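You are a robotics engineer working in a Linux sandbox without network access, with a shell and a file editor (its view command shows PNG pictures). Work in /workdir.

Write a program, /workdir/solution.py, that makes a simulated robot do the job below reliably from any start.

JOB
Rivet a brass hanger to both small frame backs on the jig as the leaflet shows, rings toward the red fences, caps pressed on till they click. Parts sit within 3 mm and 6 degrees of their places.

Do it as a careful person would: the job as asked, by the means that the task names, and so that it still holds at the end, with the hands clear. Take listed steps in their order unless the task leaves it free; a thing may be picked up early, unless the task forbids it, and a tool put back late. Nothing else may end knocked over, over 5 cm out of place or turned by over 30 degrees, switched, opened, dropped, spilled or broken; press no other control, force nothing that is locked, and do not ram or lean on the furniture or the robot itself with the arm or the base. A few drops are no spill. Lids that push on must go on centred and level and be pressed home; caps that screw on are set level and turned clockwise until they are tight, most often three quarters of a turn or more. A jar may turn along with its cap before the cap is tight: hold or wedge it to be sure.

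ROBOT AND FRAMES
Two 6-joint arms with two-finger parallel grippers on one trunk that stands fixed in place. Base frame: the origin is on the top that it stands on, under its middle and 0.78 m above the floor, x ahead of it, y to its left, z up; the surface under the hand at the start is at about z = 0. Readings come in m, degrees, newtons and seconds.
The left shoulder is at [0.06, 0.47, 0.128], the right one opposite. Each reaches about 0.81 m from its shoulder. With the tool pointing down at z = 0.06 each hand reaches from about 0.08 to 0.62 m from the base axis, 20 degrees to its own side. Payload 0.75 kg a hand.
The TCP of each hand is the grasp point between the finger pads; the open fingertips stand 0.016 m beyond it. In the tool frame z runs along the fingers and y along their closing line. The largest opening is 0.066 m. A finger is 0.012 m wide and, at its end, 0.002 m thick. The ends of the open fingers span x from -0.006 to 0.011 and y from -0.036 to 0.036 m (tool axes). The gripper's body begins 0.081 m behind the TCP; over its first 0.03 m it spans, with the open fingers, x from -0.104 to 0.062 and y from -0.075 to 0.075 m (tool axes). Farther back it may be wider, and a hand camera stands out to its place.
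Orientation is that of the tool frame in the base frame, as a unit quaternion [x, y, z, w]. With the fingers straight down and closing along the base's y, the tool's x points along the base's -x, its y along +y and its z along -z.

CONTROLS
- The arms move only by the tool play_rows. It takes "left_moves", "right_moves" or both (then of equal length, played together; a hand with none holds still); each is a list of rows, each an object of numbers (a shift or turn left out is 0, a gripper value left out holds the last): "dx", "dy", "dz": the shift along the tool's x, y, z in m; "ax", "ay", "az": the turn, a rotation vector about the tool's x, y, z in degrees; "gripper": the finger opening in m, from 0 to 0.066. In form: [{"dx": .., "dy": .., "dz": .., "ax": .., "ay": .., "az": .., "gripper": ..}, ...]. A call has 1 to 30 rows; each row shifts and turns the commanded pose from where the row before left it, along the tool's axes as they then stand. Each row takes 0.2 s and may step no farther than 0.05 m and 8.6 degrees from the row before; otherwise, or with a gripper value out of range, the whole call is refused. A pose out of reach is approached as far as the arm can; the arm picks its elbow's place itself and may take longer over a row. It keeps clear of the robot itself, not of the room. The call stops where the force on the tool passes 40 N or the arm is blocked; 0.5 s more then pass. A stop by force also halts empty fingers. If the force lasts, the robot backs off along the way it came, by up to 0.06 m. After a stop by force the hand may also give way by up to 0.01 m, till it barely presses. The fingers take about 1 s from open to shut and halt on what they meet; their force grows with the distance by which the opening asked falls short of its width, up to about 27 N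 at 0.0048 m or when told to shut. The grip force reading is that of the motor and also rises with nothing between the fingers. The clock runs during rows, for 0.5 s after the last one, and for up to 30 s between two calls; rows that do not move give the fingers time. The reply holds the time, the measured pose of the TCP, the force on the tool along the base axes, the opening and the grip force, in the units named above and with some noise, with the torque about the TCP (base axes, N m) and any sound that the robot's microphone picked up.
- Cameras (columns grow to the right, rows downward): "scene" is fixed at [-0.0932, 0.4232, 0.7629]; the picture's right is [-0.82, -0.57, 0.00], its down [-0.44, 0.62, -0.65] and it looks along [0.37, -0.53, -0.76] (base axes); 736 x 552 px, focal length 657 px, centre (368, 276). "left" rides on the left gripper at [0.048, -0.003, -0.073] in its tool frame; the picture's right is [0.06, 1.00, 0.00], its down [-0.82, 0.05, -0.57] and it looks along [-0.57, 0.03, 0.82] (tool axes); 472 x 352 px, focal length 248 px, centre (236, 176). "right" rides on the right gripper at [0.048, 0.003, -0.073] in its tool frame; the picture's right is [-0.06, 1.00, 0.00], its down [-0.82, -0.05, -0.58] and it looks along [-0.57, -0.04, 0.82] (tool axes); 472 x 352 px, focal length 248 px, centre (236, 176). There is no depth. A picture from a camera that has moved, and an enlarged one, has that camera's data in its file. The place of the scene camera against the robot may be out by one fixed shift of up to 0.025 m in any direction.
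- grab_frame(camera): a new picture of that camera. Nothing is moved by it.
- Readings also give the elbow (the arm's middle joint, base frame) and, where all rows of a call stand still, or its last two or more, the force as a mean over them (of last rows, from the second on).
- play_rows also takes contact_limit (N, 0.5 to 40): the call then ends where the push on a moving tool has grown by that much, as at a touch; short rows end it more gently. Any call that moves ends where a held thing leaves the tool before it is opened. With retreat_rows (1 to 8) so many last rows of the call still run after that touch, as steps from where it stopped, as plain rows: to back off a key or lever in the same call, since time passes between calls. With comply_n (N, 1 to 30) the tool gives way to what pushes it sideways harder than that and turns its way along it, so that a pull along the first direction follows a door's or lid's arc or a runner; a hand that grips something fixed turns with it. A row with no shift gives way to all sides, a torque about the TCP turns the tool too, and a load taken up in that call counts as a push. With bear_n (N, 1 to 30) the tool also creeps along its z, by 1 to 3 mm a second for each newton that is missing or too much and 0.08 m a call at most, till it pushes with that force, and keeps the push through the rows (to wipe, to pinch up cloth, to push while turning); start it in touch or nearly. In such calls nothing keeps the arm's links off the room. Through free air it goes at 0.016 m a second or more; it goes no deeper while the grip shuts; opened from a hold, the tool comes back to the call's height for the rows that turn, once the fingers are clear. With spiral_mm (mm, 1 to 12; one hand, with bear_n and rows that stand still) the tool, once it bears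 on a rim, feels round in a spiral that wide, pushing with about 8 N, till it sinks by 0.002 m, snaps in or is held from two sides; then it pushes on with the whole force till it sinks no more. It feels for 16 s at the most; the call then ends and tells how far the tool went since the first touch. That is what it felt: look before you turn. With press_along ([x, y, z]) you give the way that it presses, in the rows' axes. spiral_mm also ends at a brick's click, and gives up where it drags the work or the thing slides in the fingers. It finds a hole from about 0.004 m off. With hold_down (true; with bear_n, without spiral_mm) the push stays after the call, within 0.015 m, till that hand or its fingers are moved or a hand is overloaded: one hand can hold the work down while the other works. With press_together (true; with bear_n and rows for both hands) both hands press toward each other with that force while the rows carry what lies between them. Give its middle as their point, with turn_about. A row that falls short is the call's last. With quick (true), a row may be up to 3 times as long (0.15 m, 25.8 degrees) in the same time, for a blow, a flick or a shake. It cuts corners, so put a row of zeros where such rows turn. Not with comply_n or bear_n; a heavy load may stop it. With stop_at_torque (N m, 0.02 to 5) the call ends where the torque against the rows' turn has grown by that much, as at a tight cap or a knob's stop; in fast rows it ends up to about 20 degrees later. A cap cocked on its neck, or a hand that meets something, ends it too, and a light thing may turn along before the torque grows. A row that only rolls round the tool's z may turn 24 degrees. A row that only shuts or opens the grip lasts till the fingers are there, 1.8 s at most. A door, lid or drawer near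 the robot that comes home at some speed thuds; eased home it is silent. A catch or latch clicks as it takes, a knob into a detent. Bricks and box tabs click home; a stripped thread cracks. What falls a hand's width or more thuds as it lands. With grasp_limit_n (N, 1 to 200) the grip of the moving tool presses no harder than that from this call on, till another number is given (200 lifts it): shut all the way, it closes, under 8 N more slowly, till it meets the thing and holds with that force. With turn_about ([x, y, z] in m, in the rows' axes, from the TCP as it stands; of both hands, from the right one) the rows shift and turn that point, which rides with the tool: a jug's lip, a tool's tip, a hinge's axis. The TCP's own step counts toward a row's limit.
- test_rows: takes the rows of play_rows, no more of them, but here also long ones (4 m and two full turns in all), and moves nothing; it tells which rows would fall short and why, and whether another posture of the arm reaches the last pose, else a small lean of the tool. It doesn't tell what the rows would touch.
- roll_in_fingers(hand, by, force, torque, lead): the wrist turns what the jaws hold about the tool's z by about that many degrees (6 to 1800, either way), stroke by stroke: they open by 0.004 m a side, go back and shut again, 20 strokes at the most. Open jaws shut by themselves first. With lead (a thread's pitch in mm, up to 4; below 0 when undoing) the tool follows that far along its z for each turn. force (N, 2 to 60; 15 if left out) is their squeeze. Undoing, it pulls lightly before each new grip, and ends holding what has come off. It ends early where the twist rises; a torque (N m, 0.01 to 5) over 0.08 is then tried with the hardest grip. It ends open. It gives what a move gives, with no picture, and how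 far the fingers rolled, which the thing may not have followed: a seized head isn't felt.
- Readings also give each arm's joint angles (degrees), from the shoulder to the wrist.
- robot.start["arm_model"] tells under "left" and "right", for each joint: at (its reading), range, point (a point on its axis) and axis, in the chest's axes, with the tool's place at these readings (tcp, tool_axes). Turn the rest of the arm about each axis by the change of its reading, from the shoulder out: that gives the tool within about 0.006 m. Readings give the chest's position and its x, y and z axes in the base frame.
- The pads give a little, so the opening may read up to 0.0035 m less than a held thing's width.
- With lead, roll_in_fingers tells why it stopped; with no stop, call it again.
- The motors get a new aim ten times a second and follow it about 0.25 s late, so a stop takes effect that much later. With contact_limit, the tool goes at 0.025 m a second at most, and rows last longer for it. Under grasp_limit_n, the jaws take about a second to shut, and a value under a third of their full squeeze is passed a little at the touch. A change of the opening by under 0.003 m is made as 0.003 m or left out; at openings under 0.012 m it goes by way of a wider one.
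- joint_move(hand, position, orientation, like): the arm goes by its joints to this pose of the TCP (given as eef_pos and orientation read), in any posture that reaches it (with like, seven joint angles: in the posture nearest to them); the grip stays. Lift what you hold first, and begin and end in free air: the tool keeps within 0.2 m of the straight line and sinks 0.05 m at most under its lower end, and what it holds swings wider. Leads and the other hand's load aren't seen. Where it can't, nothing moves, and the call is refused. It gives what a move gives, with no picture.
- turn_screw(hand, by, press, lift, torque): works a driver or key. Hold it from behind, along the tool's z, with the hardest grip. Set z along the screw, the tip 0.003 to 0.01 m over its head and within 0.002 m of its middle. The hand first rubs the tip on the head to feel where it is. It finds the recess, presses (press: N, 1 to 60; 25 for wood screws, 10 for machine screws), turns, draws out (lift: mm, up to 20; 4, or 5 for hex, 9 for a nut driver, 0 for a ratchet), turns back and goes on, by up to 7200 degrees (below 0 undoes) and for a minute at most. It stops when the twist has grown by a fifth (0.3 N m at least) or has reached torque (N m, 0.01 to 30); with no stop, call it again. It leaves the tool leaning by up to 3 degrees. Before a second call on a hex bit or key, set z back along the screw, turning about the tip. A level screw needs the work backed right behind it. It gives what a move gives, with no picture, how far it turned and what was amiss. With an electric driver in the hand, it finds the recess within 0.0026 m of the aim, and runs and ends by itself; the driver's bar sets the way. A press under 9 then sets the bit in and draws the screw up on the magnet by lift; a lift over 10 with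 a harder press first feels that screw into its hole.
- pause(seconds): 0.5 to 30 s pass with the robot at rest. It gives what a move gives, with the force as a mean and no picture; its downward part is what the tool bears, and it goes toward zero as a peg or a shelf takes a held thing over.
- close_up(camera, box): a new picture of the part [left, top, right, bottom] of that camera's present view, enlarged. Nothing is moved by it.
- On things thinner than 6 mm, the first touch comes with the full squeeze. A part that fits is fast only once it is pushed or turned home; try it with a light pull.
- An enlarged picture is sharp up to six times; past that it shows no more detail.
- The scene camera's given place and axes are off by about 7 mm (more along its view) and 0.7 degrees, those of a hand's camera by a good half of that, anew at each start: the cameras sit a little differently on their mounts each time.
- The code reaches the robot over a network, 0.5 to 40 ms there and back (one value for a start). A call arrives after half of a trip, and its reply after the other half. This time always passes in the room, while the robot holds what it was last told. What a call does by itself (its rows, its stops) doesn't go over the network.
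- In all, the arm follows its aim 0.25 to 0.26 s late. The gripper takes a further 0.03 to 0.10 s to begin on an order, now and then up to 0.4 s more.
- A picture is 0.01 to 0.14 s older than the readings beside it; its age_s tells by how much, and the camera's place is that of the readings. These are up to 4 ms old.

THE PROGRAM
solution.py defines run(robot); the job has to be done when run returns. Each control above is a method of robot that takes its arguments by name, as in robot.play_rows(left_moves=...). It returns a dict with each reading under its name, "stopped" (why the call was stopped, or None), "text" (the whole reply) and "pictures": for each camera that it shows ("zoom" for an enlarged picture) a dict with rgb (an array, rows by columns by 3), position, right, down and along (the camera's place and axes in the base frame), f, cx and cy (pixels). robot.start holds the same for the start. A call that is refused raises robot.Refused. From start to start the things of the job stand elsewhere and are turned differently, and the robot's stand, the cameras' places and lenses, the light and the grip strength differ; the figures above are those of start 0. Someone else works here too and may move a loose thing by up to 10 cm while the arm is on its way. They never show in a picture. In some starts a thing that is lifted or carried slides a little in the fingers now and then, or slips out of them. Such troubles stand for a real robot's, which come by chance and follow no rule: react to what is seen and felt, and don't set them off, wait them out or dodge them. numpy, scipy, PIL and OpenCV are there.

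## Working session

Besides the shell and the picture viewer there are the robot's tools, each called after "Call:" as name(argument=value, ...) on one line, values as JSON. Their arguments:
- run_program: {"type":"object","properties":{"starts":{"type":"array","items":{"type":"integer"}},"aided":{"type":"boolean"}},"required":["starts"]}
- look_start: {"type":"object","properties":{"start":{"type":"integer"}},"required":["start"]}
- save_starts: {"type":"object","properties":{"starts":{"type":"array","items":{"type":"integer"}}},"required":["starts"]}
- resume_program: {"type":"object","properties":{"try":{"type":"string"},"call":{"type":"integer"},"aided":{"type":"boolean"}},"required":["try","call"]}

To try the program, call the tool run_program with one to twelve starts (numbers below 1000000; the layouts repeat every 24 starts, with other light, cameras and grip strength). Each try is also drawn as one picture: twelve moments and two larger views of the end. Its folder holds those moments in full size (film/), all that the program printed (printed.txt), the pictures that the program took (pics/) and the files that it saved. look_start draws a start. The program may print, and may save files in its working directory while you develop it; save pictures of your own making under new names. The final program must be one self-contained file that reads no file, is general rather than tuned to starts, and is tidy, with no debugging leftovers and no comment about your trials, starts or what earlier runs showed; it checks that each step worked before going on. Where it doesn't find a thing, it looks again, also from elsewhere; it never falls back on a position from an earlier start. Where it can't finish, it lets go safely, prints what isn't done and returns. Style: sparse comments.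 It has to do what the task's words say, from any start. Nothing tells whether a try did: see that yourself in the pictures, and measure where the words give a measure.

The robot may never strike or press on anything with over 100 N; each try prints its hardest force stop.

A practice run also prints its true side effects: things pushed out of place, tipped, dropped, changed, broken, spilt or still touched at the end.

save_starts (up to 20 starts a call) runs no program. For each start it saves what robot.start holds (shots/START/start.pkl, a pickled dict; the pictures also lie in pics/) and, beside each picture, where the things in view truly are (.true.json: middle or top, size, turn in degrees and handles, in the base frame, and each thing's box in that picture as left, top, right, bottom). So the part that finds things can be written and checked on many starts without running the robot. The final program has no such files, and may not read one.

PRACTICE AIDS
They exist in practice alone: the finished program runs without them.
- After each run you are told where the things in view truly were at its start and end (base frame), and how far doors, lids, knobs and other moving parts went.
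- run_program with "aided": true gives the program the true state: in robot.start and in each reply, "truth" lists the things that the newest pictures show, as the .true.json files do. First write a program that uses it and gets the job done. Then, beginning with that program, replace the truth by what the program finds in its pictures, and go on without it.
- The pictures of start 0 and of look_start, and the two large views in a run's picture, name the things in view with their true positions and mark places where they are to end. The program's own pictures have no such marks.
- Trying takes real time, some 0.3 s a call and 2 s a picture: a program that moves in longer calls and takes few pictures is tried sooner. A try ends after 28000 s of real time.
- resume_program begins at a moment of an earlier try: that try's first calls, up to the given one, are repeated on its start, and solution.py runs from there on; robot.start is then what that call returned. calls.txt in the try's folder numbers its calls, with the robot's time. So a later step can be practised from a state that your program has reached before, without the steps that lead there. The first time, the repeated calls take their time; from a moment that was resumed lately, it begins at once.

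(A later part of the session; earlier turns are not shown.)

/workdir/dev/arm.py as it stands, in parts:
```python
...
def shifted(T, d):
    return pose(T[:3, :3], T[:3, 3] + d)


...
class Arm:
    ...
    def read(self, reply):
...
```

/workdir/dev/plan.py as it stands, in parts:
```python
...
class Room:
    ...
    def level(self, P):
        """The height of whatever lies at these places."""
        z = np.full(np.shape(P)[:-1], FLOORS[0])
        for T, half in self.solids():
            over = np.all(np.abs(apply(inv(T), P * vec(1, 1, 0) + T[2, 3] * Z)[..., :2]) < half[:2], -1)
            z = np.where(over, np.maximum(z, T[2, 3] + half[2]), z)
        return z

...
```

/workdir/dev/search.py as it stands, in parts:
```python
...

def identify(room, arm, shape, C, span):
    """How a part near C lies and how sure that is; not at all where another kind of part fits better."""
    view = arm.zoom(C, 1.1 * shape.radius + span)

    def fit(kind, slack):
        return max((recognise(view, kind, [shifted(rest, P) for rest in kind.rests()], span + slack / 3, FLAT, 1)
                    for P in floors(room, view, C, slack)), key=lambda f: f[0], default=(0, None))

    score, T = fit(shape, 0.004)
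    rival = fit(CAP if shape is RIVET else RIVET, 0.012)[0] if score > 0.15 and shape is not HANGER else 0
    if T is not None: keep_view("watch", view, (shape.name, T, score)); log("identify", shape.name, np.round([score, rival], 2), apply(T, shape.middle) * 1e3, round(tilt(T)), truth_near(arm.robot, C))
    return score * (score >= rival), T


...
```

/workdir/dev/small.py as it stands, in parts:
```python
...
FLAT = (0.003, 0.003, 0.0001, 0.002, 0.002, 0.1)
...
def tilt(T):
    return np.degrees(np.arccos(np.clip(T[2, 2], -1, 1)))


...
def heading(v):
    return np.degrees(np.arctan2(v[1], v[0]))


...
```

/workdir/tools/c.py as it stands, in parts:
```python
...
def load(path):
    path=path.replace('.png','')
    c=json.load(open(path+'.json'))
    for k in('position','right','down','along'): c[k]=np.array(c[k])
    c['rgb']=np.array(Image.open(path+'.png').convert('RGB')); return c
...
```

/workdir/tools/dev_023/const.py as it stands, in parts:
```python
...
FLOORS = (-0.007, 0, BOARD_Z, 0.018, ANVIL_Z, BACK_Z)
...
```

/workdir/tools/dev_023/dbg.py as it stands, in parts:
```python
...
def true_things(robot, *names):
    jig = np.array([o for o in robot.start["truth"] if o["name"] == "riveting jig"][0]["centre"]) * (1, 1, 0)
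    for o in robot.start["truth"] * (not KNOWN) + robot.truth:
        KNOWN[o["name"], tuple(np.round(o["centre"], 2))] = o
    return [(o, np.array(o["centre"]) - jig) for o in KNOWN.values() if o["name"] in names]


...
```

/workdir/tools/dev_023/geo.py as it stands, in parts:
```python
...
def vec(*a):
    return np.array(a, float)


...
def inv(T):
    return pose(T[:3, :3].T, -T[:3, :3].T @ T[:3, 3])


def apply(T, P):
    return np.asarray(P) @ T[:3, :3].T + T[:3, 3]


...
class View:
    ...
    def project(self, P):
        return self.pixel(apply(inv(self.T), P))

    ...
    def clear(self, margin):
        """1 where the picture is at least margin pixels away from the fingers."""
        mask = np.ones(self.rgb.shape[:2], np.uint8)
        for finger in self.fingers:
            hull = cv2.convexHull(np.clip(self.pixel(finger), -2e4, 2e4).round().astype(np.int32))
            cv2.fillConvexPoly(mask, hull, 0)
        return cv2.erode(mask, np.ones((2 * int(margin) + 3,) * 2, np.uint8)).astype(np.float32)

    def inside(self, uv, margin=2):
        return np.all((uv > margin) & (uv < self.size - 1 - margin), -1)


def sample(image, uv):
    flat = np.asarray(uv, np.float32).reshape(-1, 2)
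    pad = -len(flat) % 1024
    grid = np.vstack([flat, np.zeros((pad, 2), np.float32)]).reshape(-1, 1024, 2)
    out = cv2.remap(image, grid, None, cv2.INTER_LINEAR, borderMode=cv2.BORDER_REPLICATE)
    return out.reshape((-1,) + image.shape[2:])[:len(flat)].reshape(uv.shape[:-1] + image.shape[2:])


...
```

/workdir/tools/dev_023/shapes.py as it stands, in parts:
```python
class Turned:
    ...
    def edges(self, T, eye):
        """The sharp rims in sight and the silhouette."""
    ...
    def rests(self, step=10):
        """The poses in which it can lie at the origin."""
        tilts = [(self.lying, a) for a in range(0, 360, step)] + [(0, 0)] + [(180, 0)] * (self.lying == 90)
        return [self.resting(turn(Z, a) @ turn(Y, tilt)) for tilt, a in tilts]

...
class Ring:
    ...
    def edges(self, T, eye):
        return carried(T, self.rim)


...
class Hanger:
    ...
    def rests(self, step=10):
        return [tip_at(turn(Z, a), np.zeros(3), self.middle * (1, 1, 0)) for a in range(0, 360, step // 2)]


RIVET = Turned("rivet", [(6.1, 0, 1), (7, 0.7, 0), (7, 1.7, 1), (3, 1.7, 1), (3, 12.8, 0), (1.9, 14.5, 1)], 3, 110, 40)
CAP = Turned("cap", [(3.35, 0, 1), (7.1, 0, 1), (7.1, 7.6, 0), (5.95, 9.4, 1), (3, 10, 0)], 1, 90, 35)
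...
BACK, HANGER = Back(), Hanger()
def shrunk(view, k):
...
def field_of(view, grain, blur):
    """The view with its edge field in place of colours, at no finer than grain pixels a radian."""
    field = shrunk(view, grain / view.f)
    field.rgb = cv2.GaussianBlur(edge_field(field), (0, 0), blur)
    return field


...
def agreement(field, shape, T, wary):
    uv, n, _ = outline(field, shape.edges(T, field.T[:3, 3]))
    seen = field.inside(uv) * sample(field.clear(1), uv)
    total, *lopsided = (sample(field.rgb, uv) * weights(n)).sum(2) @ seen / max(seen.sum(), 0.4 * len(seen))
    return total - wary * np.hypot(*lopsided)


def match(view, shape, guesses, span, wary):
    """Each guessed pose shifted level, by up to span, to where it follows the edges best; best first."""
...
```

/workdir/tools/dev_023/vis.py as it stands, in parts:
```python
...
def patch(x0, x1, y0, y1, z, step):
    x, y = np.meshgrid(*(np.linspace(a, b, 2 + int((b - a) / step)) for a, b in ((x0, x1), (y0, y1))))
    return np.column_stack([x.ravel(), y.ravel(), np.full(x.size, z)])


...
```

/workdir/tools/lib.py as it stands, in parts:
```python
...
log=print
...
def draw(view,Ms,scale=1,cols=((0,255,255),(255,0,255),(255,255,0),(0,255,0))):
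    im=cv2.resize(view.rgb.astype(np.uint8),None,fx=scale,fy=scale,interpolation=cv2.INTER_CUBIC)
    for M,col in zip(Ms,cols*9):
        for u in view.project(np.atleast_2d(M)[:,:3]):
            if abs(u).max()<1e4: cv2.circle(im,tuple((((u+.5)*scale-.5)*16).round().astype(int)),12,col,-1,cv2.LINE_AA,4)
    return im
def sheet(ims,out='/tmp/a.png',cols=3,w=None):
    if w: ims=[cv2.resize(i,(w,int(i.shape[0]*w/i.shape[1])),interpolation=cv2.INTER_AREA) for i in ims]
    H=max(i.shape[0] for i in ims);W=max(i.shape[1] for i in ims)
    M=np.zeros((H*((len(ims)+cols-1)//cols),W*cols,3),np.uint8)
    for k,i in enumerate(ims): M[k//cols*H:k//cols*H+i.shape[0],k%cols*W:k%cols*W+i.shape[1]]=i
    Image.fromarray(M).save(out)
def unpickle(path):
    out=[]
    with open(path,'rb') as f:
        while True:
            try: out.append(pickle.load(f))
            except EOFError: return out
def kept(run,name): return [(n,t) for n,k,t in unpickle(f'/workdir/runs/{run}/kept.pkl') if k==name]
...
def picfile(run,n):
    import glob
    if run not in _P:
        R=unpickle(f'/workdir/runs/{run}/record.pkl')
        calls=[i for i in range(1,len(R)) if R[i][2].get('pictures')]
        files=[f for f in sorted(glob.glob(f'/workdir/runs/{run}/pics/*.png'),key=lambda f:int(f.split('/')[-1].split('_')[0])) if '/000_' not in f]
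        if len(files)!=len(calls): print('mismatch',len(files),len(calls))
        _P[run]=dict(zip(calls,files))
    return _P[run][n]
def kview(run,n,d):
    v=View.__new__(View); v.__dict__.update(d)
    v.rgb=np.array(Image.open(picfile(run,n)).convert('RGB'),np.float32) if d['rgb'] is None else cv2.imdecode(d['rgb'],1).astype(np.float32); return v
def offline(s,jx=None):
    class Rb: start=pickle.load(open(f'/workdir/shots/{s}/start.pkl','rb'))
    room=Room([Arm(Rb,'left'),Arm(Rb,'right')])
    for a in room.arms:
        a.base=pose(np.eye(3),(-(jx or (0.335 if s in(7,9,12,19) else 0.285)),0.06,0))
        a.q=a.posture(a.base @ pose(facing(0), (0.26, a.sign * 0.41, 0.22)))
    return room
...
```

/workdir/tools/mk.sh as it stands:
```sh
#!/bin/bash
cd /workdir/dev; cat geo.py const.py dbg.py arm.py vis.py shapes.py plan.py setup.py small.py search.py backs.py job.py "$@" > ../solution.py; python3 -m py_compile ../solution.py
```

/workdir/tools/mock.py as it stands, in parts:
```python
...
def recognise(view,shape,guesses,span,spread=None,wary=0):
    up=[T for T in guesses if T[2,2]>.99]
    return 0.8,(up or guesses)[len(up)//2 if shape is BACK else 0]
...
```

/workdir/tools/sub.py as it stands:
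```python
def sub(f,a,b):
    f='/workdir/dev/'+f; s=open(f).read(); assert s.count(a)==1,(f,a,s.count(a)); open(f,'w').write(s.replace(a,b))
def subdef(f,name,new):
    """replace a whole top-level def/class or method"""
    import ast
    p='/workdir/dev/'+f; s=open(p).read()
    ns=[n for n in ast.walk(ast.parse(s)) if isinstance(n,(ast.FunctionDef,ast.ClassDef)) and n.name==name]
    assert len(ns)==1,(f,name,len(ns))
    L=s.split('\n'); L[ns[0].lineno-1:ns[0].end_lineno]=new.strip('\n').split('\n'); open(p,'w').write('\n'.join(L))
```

View /tmp/a.png

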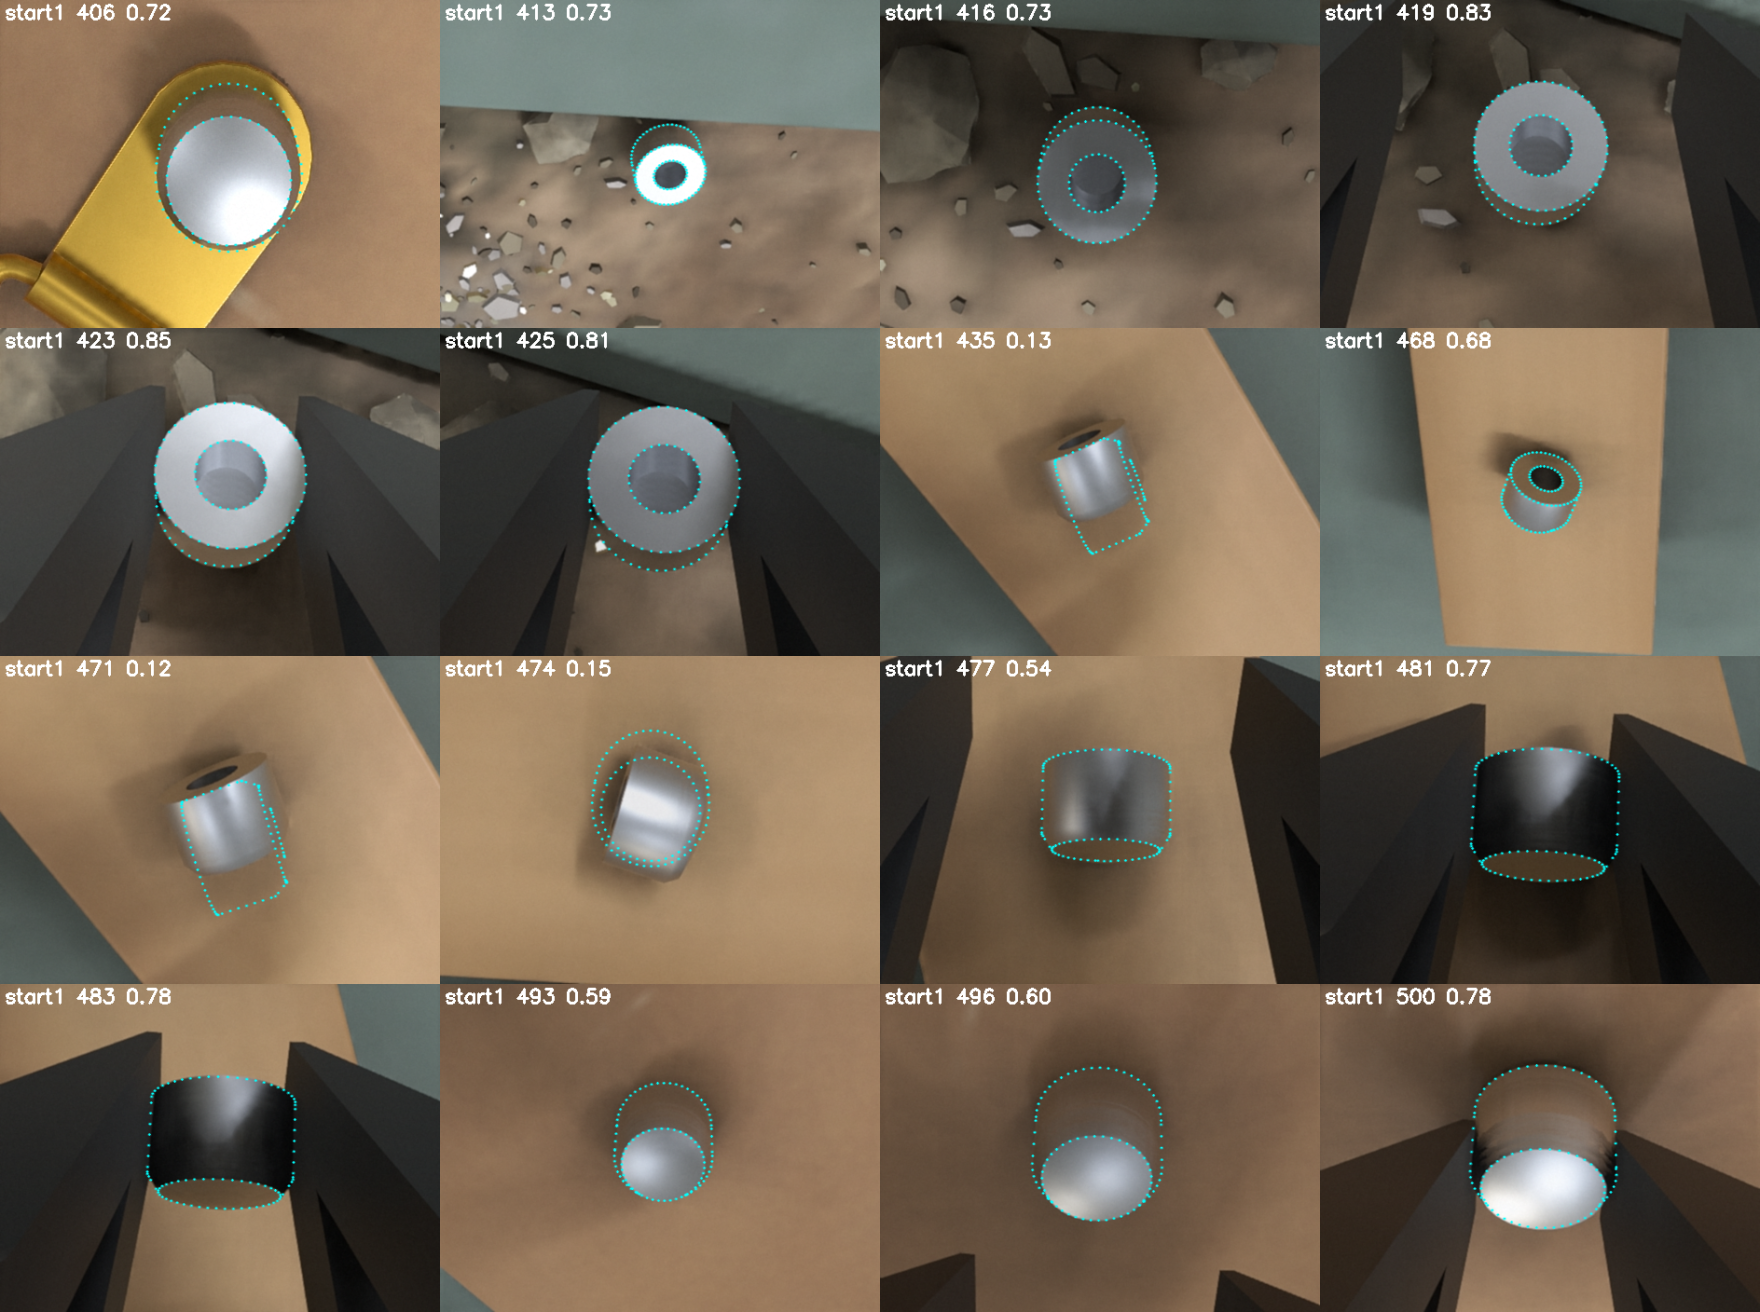

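```bash
cd /workdir && cat > /tmp/f4.py <<'E'
import os
os.environ['MODS']='geo const arm vis shapes plan small backs search'
exec(open('/workdir/tools/lib.py').read())
D=pickle.load(open('/tmp/ds.pkl','rb'))
G=[e for e in D if e['o'] is not None and e['d']<0.008 and 'cap' in e['o']['name'] and e['name']=='cap' and 60<e['o']['tilt']<120]
print(len(G),G[0]['o'])
pickle.dump(G,open('/tmp/lying.pkl','wb'))
import random; random.seed(0)
U=[e for e in D if e['o'] is not None and e['d']<0.005 and 'cap' in e['o']['name'] and e['name']=='cap' and not 60<e['o']['tilt']<120]
N=[e for e in D if e['name']=='cap' and e['d']>0.015]
pickle.dump((U,random.sample(N,300)+[e for e in N if e['sc']>0.22]),open('/tmp/others.pkl','wb'))
import collections
print(collections.Counter(e['run'] for e in G))
E
OMP_NUM_THREADS=1 python3 /tmp/f4.py
```

```text
74 {'name': 'rivet cap', 'centre': [0.356, 0.308, 0.0], 'size': [0.014, 0.014, 0.01], 'yaw': 1.0, 'tilt': 90, 'foot_top_z': [-0.009, 0.008]}
Counter({'024_start20': 33, '023_start20': 18, '024_start15': 11, '024_start1': 5, '021_start3': 2, '022_start11': 2, '022_start3': 2, '021_start20': 1})
```

```bash
cd /workdir && cat > /tmp/f5.py <<'E'
import os
os.environ['MODS']='geo const arm vis shapes plan small backs search'
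exec(open('/workdir/tools/lib.py').read())
G=pickle.load(open('/tmp/lying.pkl','rb'))
seen=set(); out=[]
for e in G:
    v=kview(e['run'],e['n'],e['view']); 
    key=(e['run'],tuple(np.round(v.T[:3,3]/0.01)))
    if key in seen: continue
    seen.add(key)
    jig=vec(0.335 if int(e['run'][9:]) in(7,9,12,19) else 0.285,-0.06,0)
    C=np.array(e['o']['centre'])-jig; z=min(FLOORS,key=lambda z:abs(z+0.007-C[2])); P=vec(C[0]+0.002,C[1]-0.002,z)
    s=f"{e['run']} {e['n']} yaw {e['o']['yaw']:.0f} |"
    for w in (1,0.5,0):
        sc,T=recognise(v,CAP,[shifted(r,P) for r in CAP.rests()],0.008,FLAT,w)
        s+=f" {sc:.2f} t{tilt(T):3.0f} h{heading(T[:3,2]):4.0f} d{np.hypot(*(apply(T,CAP.middle)-C)[:2])*1e3:3.1f} |"
    print(s)
E
OMP_NUM_THREADS=1 python3 /tmp/f5.py
```

```text
021_start20 98 yaw 1 | 0.36 t 90 h -89 d3.0 | 0.46 t 90 h -89 d3.0 | 0.55 t 90 h -89 d3.0 |
021_start3 89 yaw 76 | 0.36 t 90 h 164 d3.5 | 0.39 t 90 h 168 d3.5 | 0.42 t 90 h 168 d3.5 |
021_start3 94 yaw 76 | 0.29 t 90 h 168 d0.4 | 0.30 t 90 h 168 d0.4 | 0.34 t 90 h 170 d0.6 |
022_start11 446 yaw 77 | 0.22 t 90 h 168 d2.0 | 0.38 t 90 h -13 d0.7 | 0.53 t 90 h -13 d0.6 |
022_start11 491 yaw 72 | 0.34 t 90 h -18 d0.5 | 0.49 t 90 h -18 d0.6 | 0.63 t 90 h -18 d0.6 |
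022_start3 427 yaw 76 | 0.43 t 90 h 167 d3.5 | 0.45 t 90 h 167 d3.5 | 0.46 t 90 h 167 d3.5 |
022_start3 430 yaw 76 | 0.40 t 90 h 168 d0.3 | 0.42 t 90 h 168 d0.3 | 0.43 t 90 h 168 d0.3 |
023_start20 422 yaw 1 | 0.41 t 90 h -89 d4.2 | 0.50 t 90 h -89 d4.2 | 0.59 t 90 h -89 d4.1 |
023_start20 425 yaw 1 | 0.17 t 90 h  89 d4.1 | 0.26 t 90 h -91 d2.2 | 0.36 t 90 h -89 d2.3 |
023_start20 428 yaw 1 | 0.30 t 90 h -89 d2.4 | 0.37 t 90 h -89 d2.4 | 0.45 t 90 h -89 d2.5 |
023_start20 457 yaw 1 | 0.38 t 90 h -89 d1.9 | 0.44 t 90 h -89 d1.9 | 0.51 t 90 h -89 d1.9 |
023_start20 460 yaw 1 | 0.22 t 90 h  91 d2.9 | 0.30 t 90 h  91 d2.8 | 0.38 t 90 h  91 d2.8 |
023_start20 463 yaw 1 | 0.29 t 90 h -89 d2.4 | 0.38 t 90 h -89 d2.5 | 0.46 t 90 h -89 d2.4 |
023_start20 493 yaw 1 | 0.36 t 90 h -89 d1.8 | 0.42 t 90 h -89 d1.8 | 0.49 t 90 h -89 d1.8 |
023_start20 534 yaw 1 | 0.27 t 90 h -89 d2.6 | 0.36 t 90 h -89 d2.6 | 0.45 t 90 h -89 d2.6 |
024_start1 435 yaw 75 | 0.13 t 90 h  78 d3.8 | 0.31 t 90 h -15 d0.6 | 0.45 t 90 h -15 d0.6 |
024_start1 454 yaw 75 | 0.14 t 90 h 167 d1.2 | 0.25 t 90 h 166 d1.3 | 0.36 t 90 h -10 d1.4 |
024_start1 468 yaw 75 | 0.69 t 90 h -16 d0.6 | 0.70 t 90 h -17 d0.6 | 0.72 t 90 h -17 d0.6 |
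024_start1 474 yaw 75 | 0.15 t  0 h  29 d1.9 | 0.22 t 90 h -14 d2.7 | 0.38 t 90 h -11 d2.3 |
024_start15 457 yaw -28 | 0.29 t 90 h  63 d0.3 | 0.34 t 90 h  63 d0.3 | 0.38 t 90 h  63 d0.3 |
024_start15 463 yaw -28 | 0.18 t 90 h  60 d0.3 | 0.22 t 90 h  60 d0.3 | 0.27 t 90 h  65 d0.2 |
024_start15 466 yaw -28 | 0.22 t 90 h  66 d0.3 | 0.27 t 90 h  66 d0.2 | 0.32 t 90 h  62 d0.3 |
024_start15 796 yaw -28 | 0.43 t 90 h  63 d0.9 | 0.46 t 90 h  64 d0.7 | 0.49 t 90 h  64 d0.7 |
024_start15 834 yaw -28 | 0.37 t 90 h  63 d1.1 | 0.42 t 90 h  63 d1.1 | 0.47 t 90 h  62 d1.1 |
024_start15 838 yaw -28 | 0.18 t 90 h  60 d0.3 | 0.21 t 90 h  60 d0.3 | 0.27 t 90 h  65 d0.2 |
024_start15 1002 yaw -29 | 0.25 t 90 h  66 d0.7 | 0.31 t 90 h  61 d0.9 | 0.39 t 90 h  61 d0.9 |
024_start15 1006 yaw -29 | 0.17 t 90 h  61 d0.7 | 0.29 t 90 h-122 d1.6 | 0.42 t 90 h-122 d1.5 |
024_start15 1009 yaw -29 | 0.26 t 90 h  61 d0.6 | 0.31 t 90 h  61 d0.6 | 0.36 t 90 h  61 d0.6 |
024_start20 406 yaw 1 | 0.40 t 90 h -89 d3.2 | 0.49 t 90 h -89 d3.2 | 0.59 t 90 h -89 d3.2 |
024_start20 409 yaw 1 | 0.21 t 90 h  92 d2.3 | 0.28 t 90 h  91 d2.2 | 0.36 t 90 h -91 d1.7 |
024_start20 412 yaw 1 | 0.31 t 90 h -89 d1.9 | 0.39 t 90 h -89 d1.9 | 0.48 t 90 h -88 d1.8 |
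024_start20 433 yaw 28 | 0.18 t 90 h -61 d0.9 | 0.23 t 90 h -61 d0.9 | 0.29 t 90 h -61 d0.9 |
024_start20 440 yaw 28 | 0.30 t 90 h -61 d1.6 | 0.35 t 90 h -61 d1.6 | 0.40 t 90 h -61 d1.6 |
024_start20 449 yaw 28 | 0.15 t 90 h -61 d0.8 | 0.21 t 90 h -62 d0.9 | 0.28 t 90 h -62 d0.9 |
024_start20 452 yaw 28 | 0.22 t 90 h -60 d0.6 | 0.29 t 90 h -61 d0.7 | 0.33 t 90 h -60 d0.6 |
024_start20 758 yaw 28 | 0.35 t 90 h -59 d1.9 | 0.39 t 90 h -59 d1.9 | 0.43 t 90 h -59 d1.9 |
024_start20 1228 yaw 28 | 0.24 t 90 h -60 d1.6 | 0.24 t 90 h -61 d1.7 | 0.35 t 90 h -66 d2.0 |
024_start20 1236 yaw 28 | 0.16 t 90 h 121 d1.9 | 0.22 t 90 h -62 d1.1 | 0.29 t 90 h -62 d1.1 |
024_start20 1286 yaw 28 | 0.09 t 90 h 161 d7.8 | 0.13 t 90 h 110 d7.5 | 0.20 t 90 h-175 d7.1 |
024_start20 1321 yaw 28 | 0.26 t 90 h -61 d1.6 | 0.32 t 90 h -61 d1.6 | 0.38 t 90 h -61 d1.6 |
024_start20 1603 yaw 28 | 0.24 t 90 h 128 d1.7 | 0.26 t 90 h 123 d1.1 | 0.30 t 90 h -60 d0.1 |
024_start20 2200 yaw 28 | 0.41 t 90 h -58 d1.7 | 0.45 t 90 h -61 d1.4 | 0.49 t 90 h -61 d1.4 |
024_start20 2240 yaw 28 | 0.48 t 90 h -62 d0.1 | 0.49 t 90 h -60 d0.2 | 0.51 t 90 h -60 d0.2 |
```

```bash
cd /workdir && cat > /tmp/sheen.py <<'E'
def sheen(view, shape, T):
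    """How grey the bright middle of a part is, and how far it is shaded and stands out all round (both 0 to 1)."""
    mask, mm = np.zeros(view.rgb.shape[:2], np.uint8), view.f * 0.001 / apply(inv(view.T), T[:3, 3])[2]
    for a, b in zip(shape.rims, shape.rims[1:]):
        cv2.fillConvexPoly(mask, cv2.convexHull(view.project(apply(T, np.vstack([a, b])[:, :3])).round().astype(np.int32)), 1)
    inner, outer = (cv2.distanceTransform(m, cv2.DIST_L2, 3) / mm for m in (mask, 1 - mask))
    core, ring = np.array([inner > 1.3, np.abs(outer - 1.6) < 0.9]) & (view.clear(1) > 0)
    if min(core.sum(), ring.sum()) < 20 * mm ** 2:
        return 0, 0
    image = np.log(cv2.GaussianBlur(view.rgb, (0, 0), mm / 6) + 15)
    light = image.mean(2)
    colour = np.median(image[core & (light >= np.percentile(light[core], 60))], 0)
    contrast = np.percentile(np.linalg.norm(image[ring] - colour, axis=1), 15)
    shading = np.median(np.hypot(*np.gradient(light))[core]) * mm
    return np.ptp(colour), contrast, shading, core.sum()/mm**2, ring.sum()/mm**2
E
cat > /tmp/f6.py <<'E'
import os,sys
os.environ['MODS']='geo const arm vis shapes plan small backs search'
exec(open('/workdir/tools/lib.py').read())
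exec(open('/tmp/sheen.py').read())
G=pickle.load(open('/tmp/lying.pkl','rb')); U,N=pickle.load(open('/tmp/others.pkl','rb'))
w=float(sys.argv[1]); out=[]
for kind,L in (('lying',G),('up',U),('false',N)):
  for e in L:
    v=kview(e['run'],e['n'],e['view']); C=apply(e['T'],CAP.middle); P=vec(*C[:2],apply(e['T'],CAP.points)[:,2].min())
    if kind=='lying' and e['d']>0.006: continue
    sc,T=recognise(v,CAP,[shifted(r,P) for r in CAP.rests()],0.006,FLAT,w)
    view=shrunk(v,apply(inv(v.T),T[:3,3])[2]/CAP.grain/v.f); field=field_of(view,view.f,0.7)
    riv=recognise(v,RIVET,[shifted(r,P) for r in RIVET.rests()],0.008,FLAT,1)[0] if kind!='false' else 0
    out.append(dict(kind=kind,run=e['run'],n=e['n'],T=T,T0=e['T'],sc=sc,w0=agreement(field,CAP,T,0),w1=agreement(field,CAP,T,1),f=sheen(v,CAP,T),riv=riv))
pickle.dump(out,open(f'/tmp/f6_{w}.pkl','wb'))
E
export OMP_NUM_THREADS=1; (python3 /tmp/f6.py 0 & python3 /tmp/f6.py 0.5; wait); cat > /tmp/f7.py <<'E'
import pickle,numpy as np
np.set_printoptions(precision=2, suppress=True, linewidth=200)
for w in (0.0,0.5):
    O=pickle.load(open(f'/tmp/f6_{w}.pkl','rb'))
    print('pose wary',w,'upright changed',sum(abs(o['T'][2,2]-o['T0'][2,2])>0.3 for o in O if o['kind']=='up'))
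    for a,b in ((0,0.2),(0.5,0.2),(1,0.2),(0.5,0.3),(0,0.3)):
        def s(o):
            if len(o['f'])==2: return 0
            ch,co,sh,ca,ra=o['f']; g=np.clip((0.35-ch)/0.15,0,1)
            return (o['w0']*(1-a)+a*o['w1'])*(0.5+0.5*g)+b*g*min(1,co/0.4)*min(1,sh/0.07)
        print(' ',a,b,*[(k,np.array(sorted([s(o) for o in O if o['kind']==k],reverse=k=='false')[:7])) for k in ('lying','up','false')])
    print('rival',np.array(sorted(o['sc']-o['riv'] for o in O if o['kind']!='false')[:10]))
E
python3 /tmp/f7.py
```

```text
pose wary 0.0 upright changed 0
  0 0.2 ('lying', array([0.45, 0.45, 0.46, 0.47, 0.47, 0.47, 0.47], dtype=float32)) ('up', array([0.41, 0.56, 0.56, 0.56, 0.57, 0.57, 0.6 ])) ('false', array([0.71, 0.71, 0.56, 0.54, 0.53, 0.51, 0.51]))
  0.5 0.2 ('lying', array([0.39, 0.4 , 0.41, 0.41, 0.41, 0.41, 0.41], dtype=float32)) ('up', array([0.37, 0.52, 0.53, 0.54, 0.55, 0.55, 0.59])) ('false', array([0.43, 0.43, 0.43, 0.39, 0.37, 0.36, 0.36]))
  1 0.2 ('lying', array([0.28, 0.3 , 0.32, 0.33, 0.34, 0.34, 0.34], dtype=float32)) ('up', array([0.32, 0.49, 0.49, 0.51, 0.53, 0.54, 0.54])) ('false', array([0.34, 0.33, 0.33, 0.32, 0.32, 0.32, 0.31]))
  0.5 0.3 ('lying', array([0.49, 0.49, 0.5 , 0.5 , 0.51, 0.51, 0.51], dtype=float32)) ('up', array([0.42, 0.53, 0.57, 0.62, 0.62, 0.62, 0.63])) ('false', array([0.53, 0.46, 0.46, 0.43, 0.42, 0.41, 0.4 ]))
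  0 0.3 ('lying', array([0.55, 0.55, 0.55, 0.56, 0.56, 0.56, 0.57], dtype=float32)) ('up', array([0.46, 0.57, 0.6 , 0.64, 0.65, 0.65, 0.65])) ('false', array([0.75, 0.75, 0.66, 0.55, 0.54, 0.52, 0.51]))
rival [0.11 0.12 0.15 0.15 0.15 0.16 0.16 0.17 0.17 0.17]
pose wary 0.5 upright changed 0
  0 0.2 ('lying', array([0.45, 0.46, 0.46, 0.47, 0.47, 0.47, 0.47], dtype=float32)) ('up', array([0.41, 0.56, 0.56, 0.56, 0.57, 0.57, 0.6 ])) ('false', array([0.71, 0.71, 0.57, 0.54, 0.53, 0.52, 0.51]))
  0.5 0.2 ('lying', array([0.39, 0.4 , 0.41, 0.41, 0.41, 0.41, 0.41], dtype=float32)) ('up', array([0.37, 0.52, 0.53, 0.54, 0.55, 0.55, 0.59])) ('false', array([0.43, 0.43, 0.43, 0.39, 0.37, 0.36, 0.36]))
  1 0.2 ('lying', array([0.25, 0.33, 0.34, 0.34, 0.34, 0.34, 0.35], dtype=float32)) ('up', array([0.32, 0.49, 0.49, 0.51, 0.53, 0.54, 0.54])) ('false', array([0.34, 0.33, 0.33, 0.32, 0.32, 0.32, 0.31]))
  0.5 0.3 ('lying', array([0.49, 0.5 , 0.5 , 0.51, 0.51, 0.51, 0.51], dtype=float32)) ('up', array([0.42, 0.53, 0.57, 0.62, 0.62, 0.62, 0.63])) ('false', array([0.53, 0.46, 0.46, 0.43, 0.42, 0.41, 0.4 ]))
  0 0.3 ('lying', array([0.54, 0.55, 0.56, 0.56, 0.56, 0.57, 0.57], dtype=float32)) ('up', array([0.46, 0.57, 0.6 , 0.64, 0.65, 0.65, 0.65])) ('false', array([0.75, 0.75, 0.67, 0.55, 0.54, 0.52, 0.52]))
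rival [0.08 0.08 0.09 0.09 0.09 0.1  0.1  0.1  0.11 0.12]
```

```bash
cd /workdir && sed -i 's/    shading = .*/    slope = np.hypot(*np.gradient(light)) * mm; shading = np.median(slope[core])/; s/core.sum()\/mm\*\*2, ring.sum()\/mm\*\*2/np.median(slope[ring]), core.sum()\/mm**2/' /tmp/sheen.py && cat > /tmp/f8.py <<'E'
import os,sys
os.environ['MODS']='geo const arm vis shapes plan small backs search'
exec(open('/workdir/tools/lib.py').read())
exec(open('/tmp/sheen.py').read())
G=pickle.load(open('/tmp/lying.pkl','rb')); U,N=pickle.load(open('/tmp/others.pkl','rb'))
V={(e['run'],e['n']):e for e in G+U+N}
O=pickle.load(open('/tmp/f6_0.5.pkl','rb'))
for o in O:
    e=V[o['run'],o['n']]; v=kview(e['run'],e['n'],e['view']); o['f']=sheen(v,CAP,o['T'])
    c=v.project(apply(o['T'],CAP.middle)); r=v.f*0.016/np.linalg.norm(v.T[:3,3]-o['T'][:3,3])
    o['im']=cv2.warpAffine(draw(v,[CAP.edges(o['T'],v.T[:3,3])[::3]]),np.array([[80/r,0,80-c[0]*80/r],[0,80/r,80-c[1]*80/r]]),(160,160))
pickle.dump(O,open('/tmp/f8.pkl','wb'))
E
cat > /tmp/f9.py <<'E'
import os,sys
exec(open('/workdir/tools/lib.py').read())
O=pickle.load(open('/tmp/f8.pkl','rb'))
def s(o):
    if len(o['f'])==2: return 0
    ch,co,sh,so,ca=o['f']; g=np.clip((0.35-ch)/0.15,0,1)
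    return o['sc']*(0.5+0.5*g)+g*min(1,ca/70)*(0.15*min(1,co/0.4)+0.15*np.clip((sh-so)/0.04,0,1))-0.15
ims=[];seen=set()
for k,n in (('lying',22),('up',11),('false',22)):
    L=sorted([o for o in O if o['kind']==k],key=s,reverse=k=='false'); print(k,np.array([s(o) for o in L[:30]]))
    c=0
    for o in L:
        key=(o['run'],round(o['sc']*25)) if k!='false' else (o['run'],o['n'])
        if key in seen or c==n: continue
        seen.add(key);c+=1; im=o['im'].copy()
        cv2.putText(im,f"{o['run'][9:]}:{o['n']} {s(o):.2f} {o['sc']:.2f}",(2,14),0,.45,(0,255,0) if k!='false' else (255,255,0),1)
        cv2.putText(im,' '.join(f'{x:.2f}'[1:] for x in o['f'][:4]),(2,154),0,.45,(255,255,0),1); ims.append(im)
    ims+=[np.zeros_like(ims[0])]*(n-c)
sheet(ims,cols=11)
E
export OMP_NUM_THREADS=1; python3 /tmp/f8.py && python3 /tmp/f9.py
```

```text
lying [0.34 0.34 0.35 0.36 0.36 0.36 0.36 0.36 0.36 0.36 0.36 0.37 0.37 0.37 0.37 0.38 0.38 0.38 0.39 0.39 0.39 0.39 0.39 0.41 0.41 0.41 0.41 0.42 0.42 0.42]
up [0.33 0.41 0.41 0.43 0.44 0.44 0.45 0.45 0.45 0.46 0.46 0.46 0.47 0.48 0.48 0.48 0.49 0.49 0.49 0.49 0.49 0.5  0.5  0.5  0.5  0.5  0.51 0.51 0.51 0.51]
false [0.41 0.41 0.33 0.28 0.26 0.25 0.25 0.23 0.23 0.23 0.23 0.23 0.22 0.21 0.21 0.21 0.21 0.21 0.21 0.2  0.2  0.2  0.19 0.19 0.18 0.18 0.18 0.18 0.18 0.18]
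```

View /tmp/a.png

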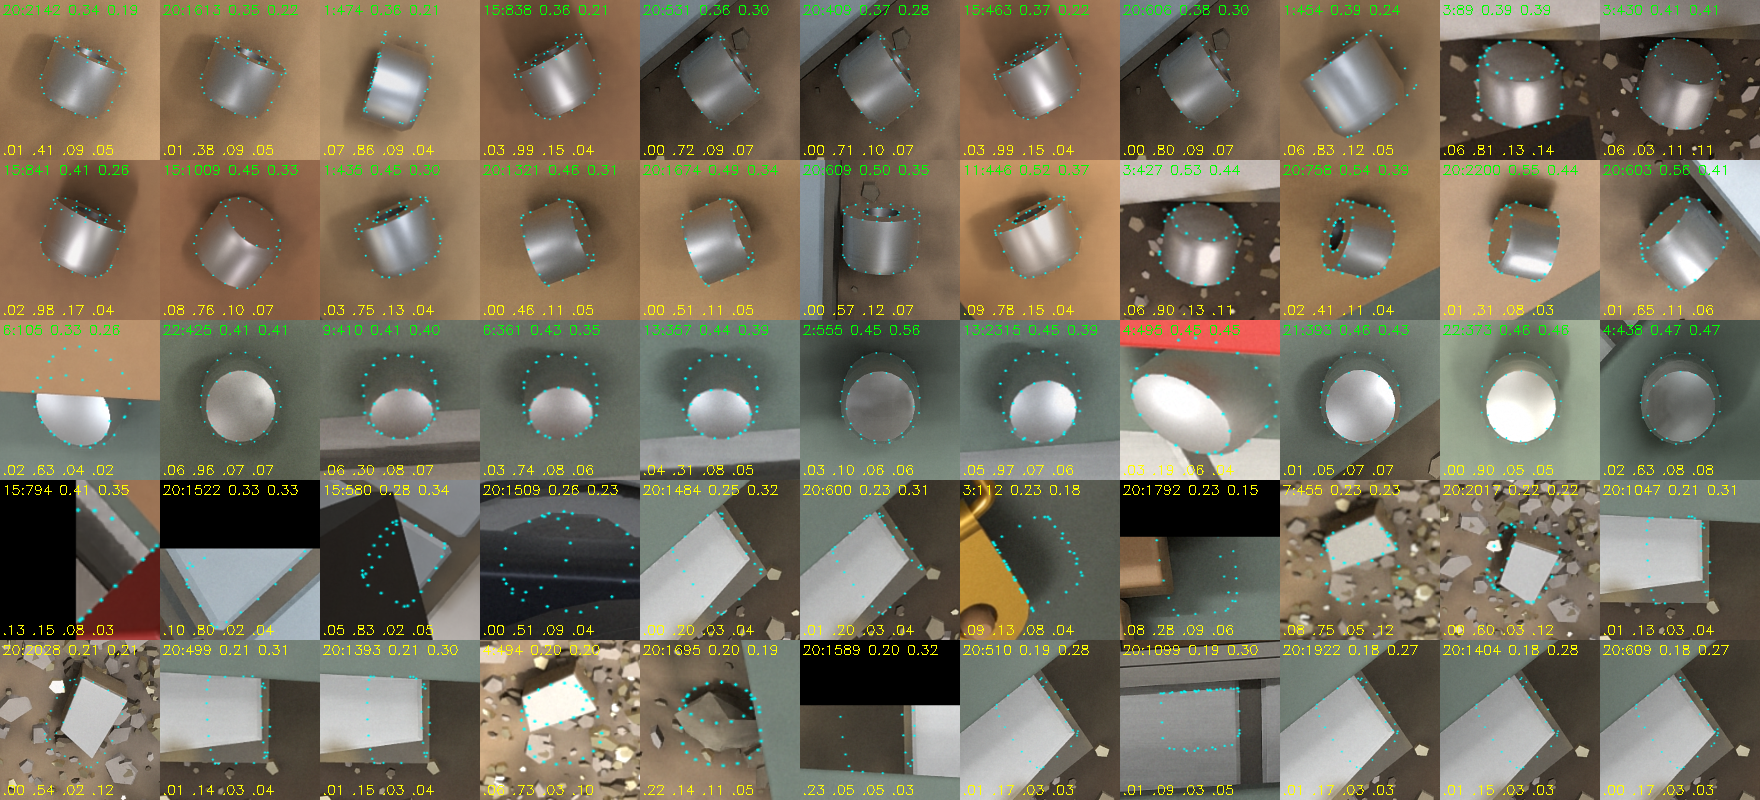

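```bash
cd /workdir && cp -r dev tools/dev_024 && python3 - <<'E'
exec(open('/workdir/tools/sub.py').read())
sub('search.py','''def identify(room, arm, shape, C, span):''','''def likeness(view, shape, T, score):
    """An edge score weighed by the look of polished steel: grey where it is bright, shaded, standing out all round."""
    if shape is HANGER:
        return score
    mask, mm = np.zeros(view.rgb.shape[:2], np.uint8), view.f * 0.001 / apply(inv(view.T), T[:3, 3])[2]
    for rims in zip(shape.rims, shape.rims[1:]):
        cv2.fillConvexPoly(mask, cv2.convexHull(view.project(apply(T, np.vstack(rims)[:, :3])).round().astype(np.int32)), 1)
    inner, outer = (cv2.distanceTransform(m, cv2.DIST_L2, 3) / mm for m in (mask, 1 - mask))
    clear, uv = view.clear(1), view.project(apply(T, shape.points))
    core, ring = np.array([inner > 1.3, np.abs(outer - 1.6) < 0.9]) & (clear > 0)
    if min(core.sum(), ring.sum()) < 10 * mm ** 2:
        return 0
    image = np.log(cv2.GaussianBlur(view.rgb, (0, 0), mm / 6) + 15)
    light = image.mean(2)
    colour = np.median(image[core & (light >= np.percentile(light[core], 60))], 0)
    contrast = np.percentile(np.linalg.norm(image[ring] - colour, axis=1), 15)
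    slope = np.hypot(*np.gradient(light)) * mm
    lustre = min(1, contrast / 0.4) + np.clip((np.median(slope[core]) - np.median(slope[ring])) / 0.04, 0, 1)
    grey, whole = np.interp(np.ptp(colour), (0.2, 0.35), (1, 0)), np.mean(view.inside(uv) * sample(clear, uv))
    return score * (1 + grey) / 2 + 0.15 * (grey * whole * lustre - 1) * (shape is CAP)


def identify(room, arm, shape, C, span):''')
E
cat > /tmp/sc.py <<'E'
import os,sys,time
os.environ['MODS']='geo const arm vis shapes plan small backs search'
exec(open('/workdir/tools/lib.py').read())
def scan2(room, view, shape,w):
    P = patch(-0.3, 0.3, -0.52, 0.52, 0, 0.04)
    P[:, 2] = room.level(P)
    near = view.inside(view.project(P), -25) & (P[:, 2] < 0.07) & (np.linalg.norm(P - view.T[:3, 3], axis=1) < 0.36)
    rests, places = shape.rests(20), []
    found = [f for place in P[near] for f in match(view, shape, [shifted(T, place) for T in rests], 0.023, w)]
    for score, T in sorted(found, key=lambda f: -f[0]):
        C = apply(T, shape.middle)
        if all(np.linalg.norm(view.project(C) - view.project(D)) > 22 for _, D,_ in places):
            places.append((score, C,T))
    return places
for run in sys.argv[1:]:
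    room=offline(int(run[9:])); R=unpickle(f'/workdir/runs/{run}/record.pkl'); jig=np.array([o for o in R[0]['truth'] if o['name']=='riveting jig'][0]['centre'])*(1,1,0)
    seen=set()
    for n,(d,e) in kept(run,'scan'):
        if e[0]!='cap': continue
        v=kview(run,n,d); tr=(R[n][2].get('truth') or [])+(R[n-1][2].get('truth') or [])
        for C,t in {(tuple(np.round(np.array(o['centre'])-jig,3)),o['tilt']) for o in tr if o['name']=='rivet cap'}:
            C=np.array(C); uv=v.project(C); key=(tuple(np.round(v.T[:3,3]/0.02)),tuple(np.round(uv/40)))
            if not v.inside(uv,15) or sample(v.clear(8),uv[None])[0]<.5 or key in seen or np.linalg.norm(C-v.T[:3,3])>0.33 or abs(C[0]-.04)+abs(abs(C[1])-.064)<.01: continue
            seen.add(key); s=f'{run} {n} t{t} dist {np.linalg.norm(C-v.T[:3,3]):.2f}'
            for w in (1,0.5):
                t0=time.time();pl=scan2(room,v,CAP,w);t1=time.time()
                hit=lambda L:next((f'{i}({p[0]:.2f})' for i,p in enumerate(L) if np.linalg.norm(v.project(p[1])-uv)<16),None)
                p2=sorted([(likeness(v,CAP,T,sc),Q) for sc,Q,T in pl[:16]],key=lambda p:-p[0])
                s+=f' | w{w}: {hit(pl)} -> {hit(p2)}'
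            print(s,f'{t1-t0:.1f}s {time.time()-t1:.1f}s',flush=True)
E
export OMP_NUM_THREADS=1; (python3 /tmp/sc.py 024_start20 022_start3 023_start4 023_start19> /tmp/o1 & python3 /tmp/sc.py 024_start15 024_start1 023_start20 024_start4 024_start12 024_start2 024_start9 024_start21 > /tmp/o2; wait); cat /tmp/o1 /tmp/o2
```

```text
024_start20 403 t90 dist 0.29 | w1: 1(0.23) -> 0(0.38) | w0.5: 0(0.30) -> 0(0.45) 2.8s 0.1s
024_start20 438 t87 dist 0.22 | w1: 0(0.23) -> 0(0.38) | w0.5: 0(0.28) -> 0(0.43) 2.6s 0.1s
024_start20 456 t87 dist 0.21 | w1: 11(0.12) -> 0(0.27) | w0.5: 12(0.16) -> 0(0.31) 3.4s 0.1s
024_start20 479 t87 dist 0.25 | w1: 0(0.28) -> 0(0.43) | w0.5: 0(0.31) -> 0(0.46) 2.4s 0.1s
024_start20 515 t87 dist 0.20 | w1: 2(0.19) -> 0(0.34) | w0.5: 0(0.26) -> 0(0.41) 2.5s 0.1s
024_start20 585 t87 dist 0.26 | w1: 0(0.41) -> 0(0.52) | w0.5: 0(0.45) -> 0(0.56) 2.6s 0.1s
024_start20 681 t87 dist 0.26 | w1: 0(0.33) -> 0(0.48) | w0.5: 0(0.34) -> 0(0.49) 2.7s 0.1s
024_start20 826 t87 dist 0.25 | w1: 0(0.38) -> 0(0.53) | w0.5: 0(0.40) -> 0(0.55) 2.9s 0.1s
024_start20 894 t87 dist 0.29 | w1: 1(0.25) -> 1(0.37) | w0.5: 1(0.30) -> 0(0.41) 2.5s 0.1s
024_start20 1118 t87 dist 0.22 | w1: 0(0.21) -> 0(0.35) | w0.5: 0(0.27) -> 0(0.41) 2.6s 0.1s
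024_start20 1225 t87 dist 0.26 | w1: 0(0.21) -> 0(0.36) | w0.5: 2(0.23) -> 0(0.38) 2.3s 0.1s
024_start20 1320 t87 dist 0.22 | w1: 0(0.23) -> 0(0.38) | w0.5: 0(0.27) -> 0(0.42) 2.9s 0.1s
024_start20 1494 t87 dist 0.22 | w1: 2(0.20) -> 0(0.32) | w0.5: 1(0.24) -> 0(0.36) 2.6s 0.1s
024_start20 1602 t87 dist 0.29 | w1: 0(0.31) -> 1(0.16) | w0.5: 0(0.34) -> 1(0.17) 2.5s 0.1s
024_start20 1754 t87 dist 0.28 | w1: 1(0.22) -> 0(0.32) | w0.5: 1(0.27) -> 0(0.37) 2.4s 0.1s
024_start20 2015 t87 dist 0.24 | w1: 8(0.16) -> 1(0.29) | w0.5: 9(0.19) -> 1(0.32) 2.5s 0.1s
024_start20 2131 t87 dist 0.22 | w1: 0(0.23) -> 0(0.38) | w0.5: 0(0.27) -> 0(0.42) 2.7s 0.1s
024_start20 2160 t87 dist 0.28 | w1: 0(0.33) -> 0(0.45) | w0.5: 0(0.36) -> 0(0.48) 3.4s 0.1s
024_start20 2194 t87 dist 0.26 | w1: 0(0.32) -> 0(0.38) | w0.5: 0(0.35) -> 0(0.40) 2.4s 0.1s
024_start20 2239 t87 dist 0.25 | w1: 0(0.34) -> 0(0.45) | w0.5: 0(0.35) -> 0(0.46) 2.7s 0.1s
022_start3 370 t0 dist 0.27 | w1: 0(0.45) -> 0(0.60) | w0.5: 0(0.52) -> 0(0.67) 1.8s 0.1s
022_start3 426 t87 dist 0.29 | w1: 1(0.42) -> 0(0.46) | w0.5: 1(0.43) -> 0(0.48) 2.4s 0.1s
024_start15 373 t0 dist 0.28 | w1: 0(0.36) -> 0(0.43) | w0.5: 0(0.40) -> 0(0.47) 1.9s 0.1s
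024_start15 453 t87 dist 0.23 | w1: 3(0.20) -> 0(0.35) | w0.5: 2(0.24) -> 0(0.39) 3.2s 0.1s
024_start15 482 t87 dist 0.21 | w1: 0(0.28) -> 0(0.43) | w0.5: 0(0.30) -> 0(0.45) 2.4s 0.1s
024_start15 482 t87 dist 0.21 | w1: 0(0.28) -> 0(0.43) | w0.5: 0(0.31) -> 0(0.46) 2.5s 0.1s
024_start15 523 t87 dist 0.29 | w1: 0(0.29) -> 0(0.44) | w0.5: 0(0.31) -> 0(0.46) 2.8s 0.1s
024_start15 595 t87 dist 0.22 | w1: 3(0.21) -> 0(0.25) | w0.5: 3(0.25) -> 0(0.40) 2.9s 0.1s
024_start15 789 t87 dist 0.24 | w1: 0(0.24) -> 0(0.39) | w0.5: 0(0.29) -> 0(0.44) 2.6s 0.1s
024_start15 833 t87 dist 0.29 | w1: 0(0.31) -> 0(0.46) | w0.5: 0(0.32) -> 0(0.45) 2.8s 0.1s
024_start15 870 t87 dist 0.20 | w1: 8(0.17) -> 0(0.32) | w0.5: 8(0.18) -> 0(0.33) 2.6s 0.1s
024_start15 996 t87 dist 0.25 | w1: 2(0.22) -> 0(0.30) | w0.5: 2(0.23) -> 0(0.23) 2.7s 0.1s
024_start15 1088 t0 dist 0.24 | w1: 0(0.42) -> 0(0.56) | w0.5: 0(0.46) -> 0(0.60) 2.4s 0.1s
024_start1 363 t0 dist 0.27 | w1: 0(0.42) -> 0(0.53) | w0.5: 0(0.47) -> 0(0.58) 2.4s 0.1s
024_start1 412 t180 dist 0.29 | w1: 0(0.63) -> 0(0.76) | w0.5: 0(0.64) -> 0(0.78) 2.5s 0.1s
024_start1 440 t90 dist 0.23 | w1: 2(0.21) -> 0(0.36) | w0.5: 2(0.21) -> 0(0.36) 2.5s 0.1s
024_start1 452 t90 dist 0.21 | w1: 5(0.18) -> 0(0.33) | w0.5: 3(0.22) -> 0(0.37) 2.5s 0.1s
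024_start1 467 t90 dist 0.28 | w1: 0(0.46) -> 0(0.56) | w0.5: 0(0.50) -> 0(0.60) 3.0s 0.1s
023_start20 361 t0 dist 0.29 | w1: 0(0.33) -> 0(0.33) | w0.5: 0(0.34) -> 0(0.34) 2.0s 0.1s
023_start20 418 t90 dist 0.29 | w1: 1(0.21) -> 0(0.32) | w0.5: 0(0.28) -> 0(0.39) 3.0s 0.1s
023_start20 456 t90 dist 0.28 | w1: 1(0.24) -> 0(0.33) | w0.5: 1(0.26) -> 0(0.35) 2.5s 0.1s
023_start20 492 t90 dist 0.28 | w1: 1(0.25) -> 0(0.37) | w0.5: 1(0.26) -> 0(0.38) 2.5s 0.1s
024_start4 433 t0 dist 0.29 | w1: 0(0.47) -> 0(0.62) | w0.5: 0(0.48) -> 0(0.63) 2.5s 0.1s
024_start4 493 t0 dist 0.32 | w1: 1(0.26) -> 2(0.29) | w0.5: 1(0.30) -> 3(0.28) 2.5s 0.1s
024_start12 387 t0 dist 0.32 | w1: 0(0.38) -> 0(0.47) | w0.5: 0(0.41) -> 0(0.48) 2.0s 0.1s
024_start12 449 t0 dist 0.27 | w1: 1(0.36) -> 2(0.36) | w0.5: 1(0.39) -> 2(0.39) 2.1s 0.1s
024_start2 531 t0 dist 0.29 | w1: 0(0.46) -> 0(0.61) | w0.5: 0(0.51) -> 0(0.66) 2.3s 0.1s
024_start2 551 t0 dist 0.25 | w1: 2(0.19) -> 0(0.34) | w0.5: 0(0.21) -> 0(0.36) 1.9s 0.1s
024_start2 608 t0 dist 0.26 | w1: 0(0.47) -> 0(0.59) | w0.5: 0(0.54) -> 0(0.67) 2.3s 0.1s
024_start9 409 t0 dist 0.29 | w1: 0(0.38) -> 0(0.53) | w0.5: 0(0.40) -> 0(0.55) 2.3s 0.1s
024_start9 468 t0 dist 0.26 | w1: 0(0.49) -> 0(0.64) | w0.5: 0(0.53) -> 0(0.68) 2.1s 0.1s
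024_start21 335 t0 dist 0.27 | w1: 0(0.50) -> 0(0.65) | w0.5: 0(0.55) -> 0(0.70) 1.8s 0.1s
024_start21 389 t0 dist 0.26 | w1: 0(0.44) -> 0(0.48) | w0.5: 0(0.46) -> 0(0.53) 2.1s 0.1s
024_start21 389 t0 dist 0.26 | w1: 0(0.40) -> 0(0.46) | w0.5: 0(0.43) -> 0(0.52) 2.2s 0.1sTraceback (most recent call last):
  File "/tmp/sc.py", line 16, in <module>
    room=offline(int(run[9:])); R=unpickle(f'/workdir/runs/{run}/record.pkl'); jig=np.array([o for o in R[0]['truth'] if o['name']=='riveting jig'][0]['centre'])*(1,1,0)
                                  ~~~~~~~~^^^^^^^^^^^^^^^^^^^^^^^^^^^^^^^^^^^
  File "<string>", line 24, in unpickle
FileNotFoundError: [Errno 2] No such file or directory: '/workdir/runs/023_start4/record.pkl'
```

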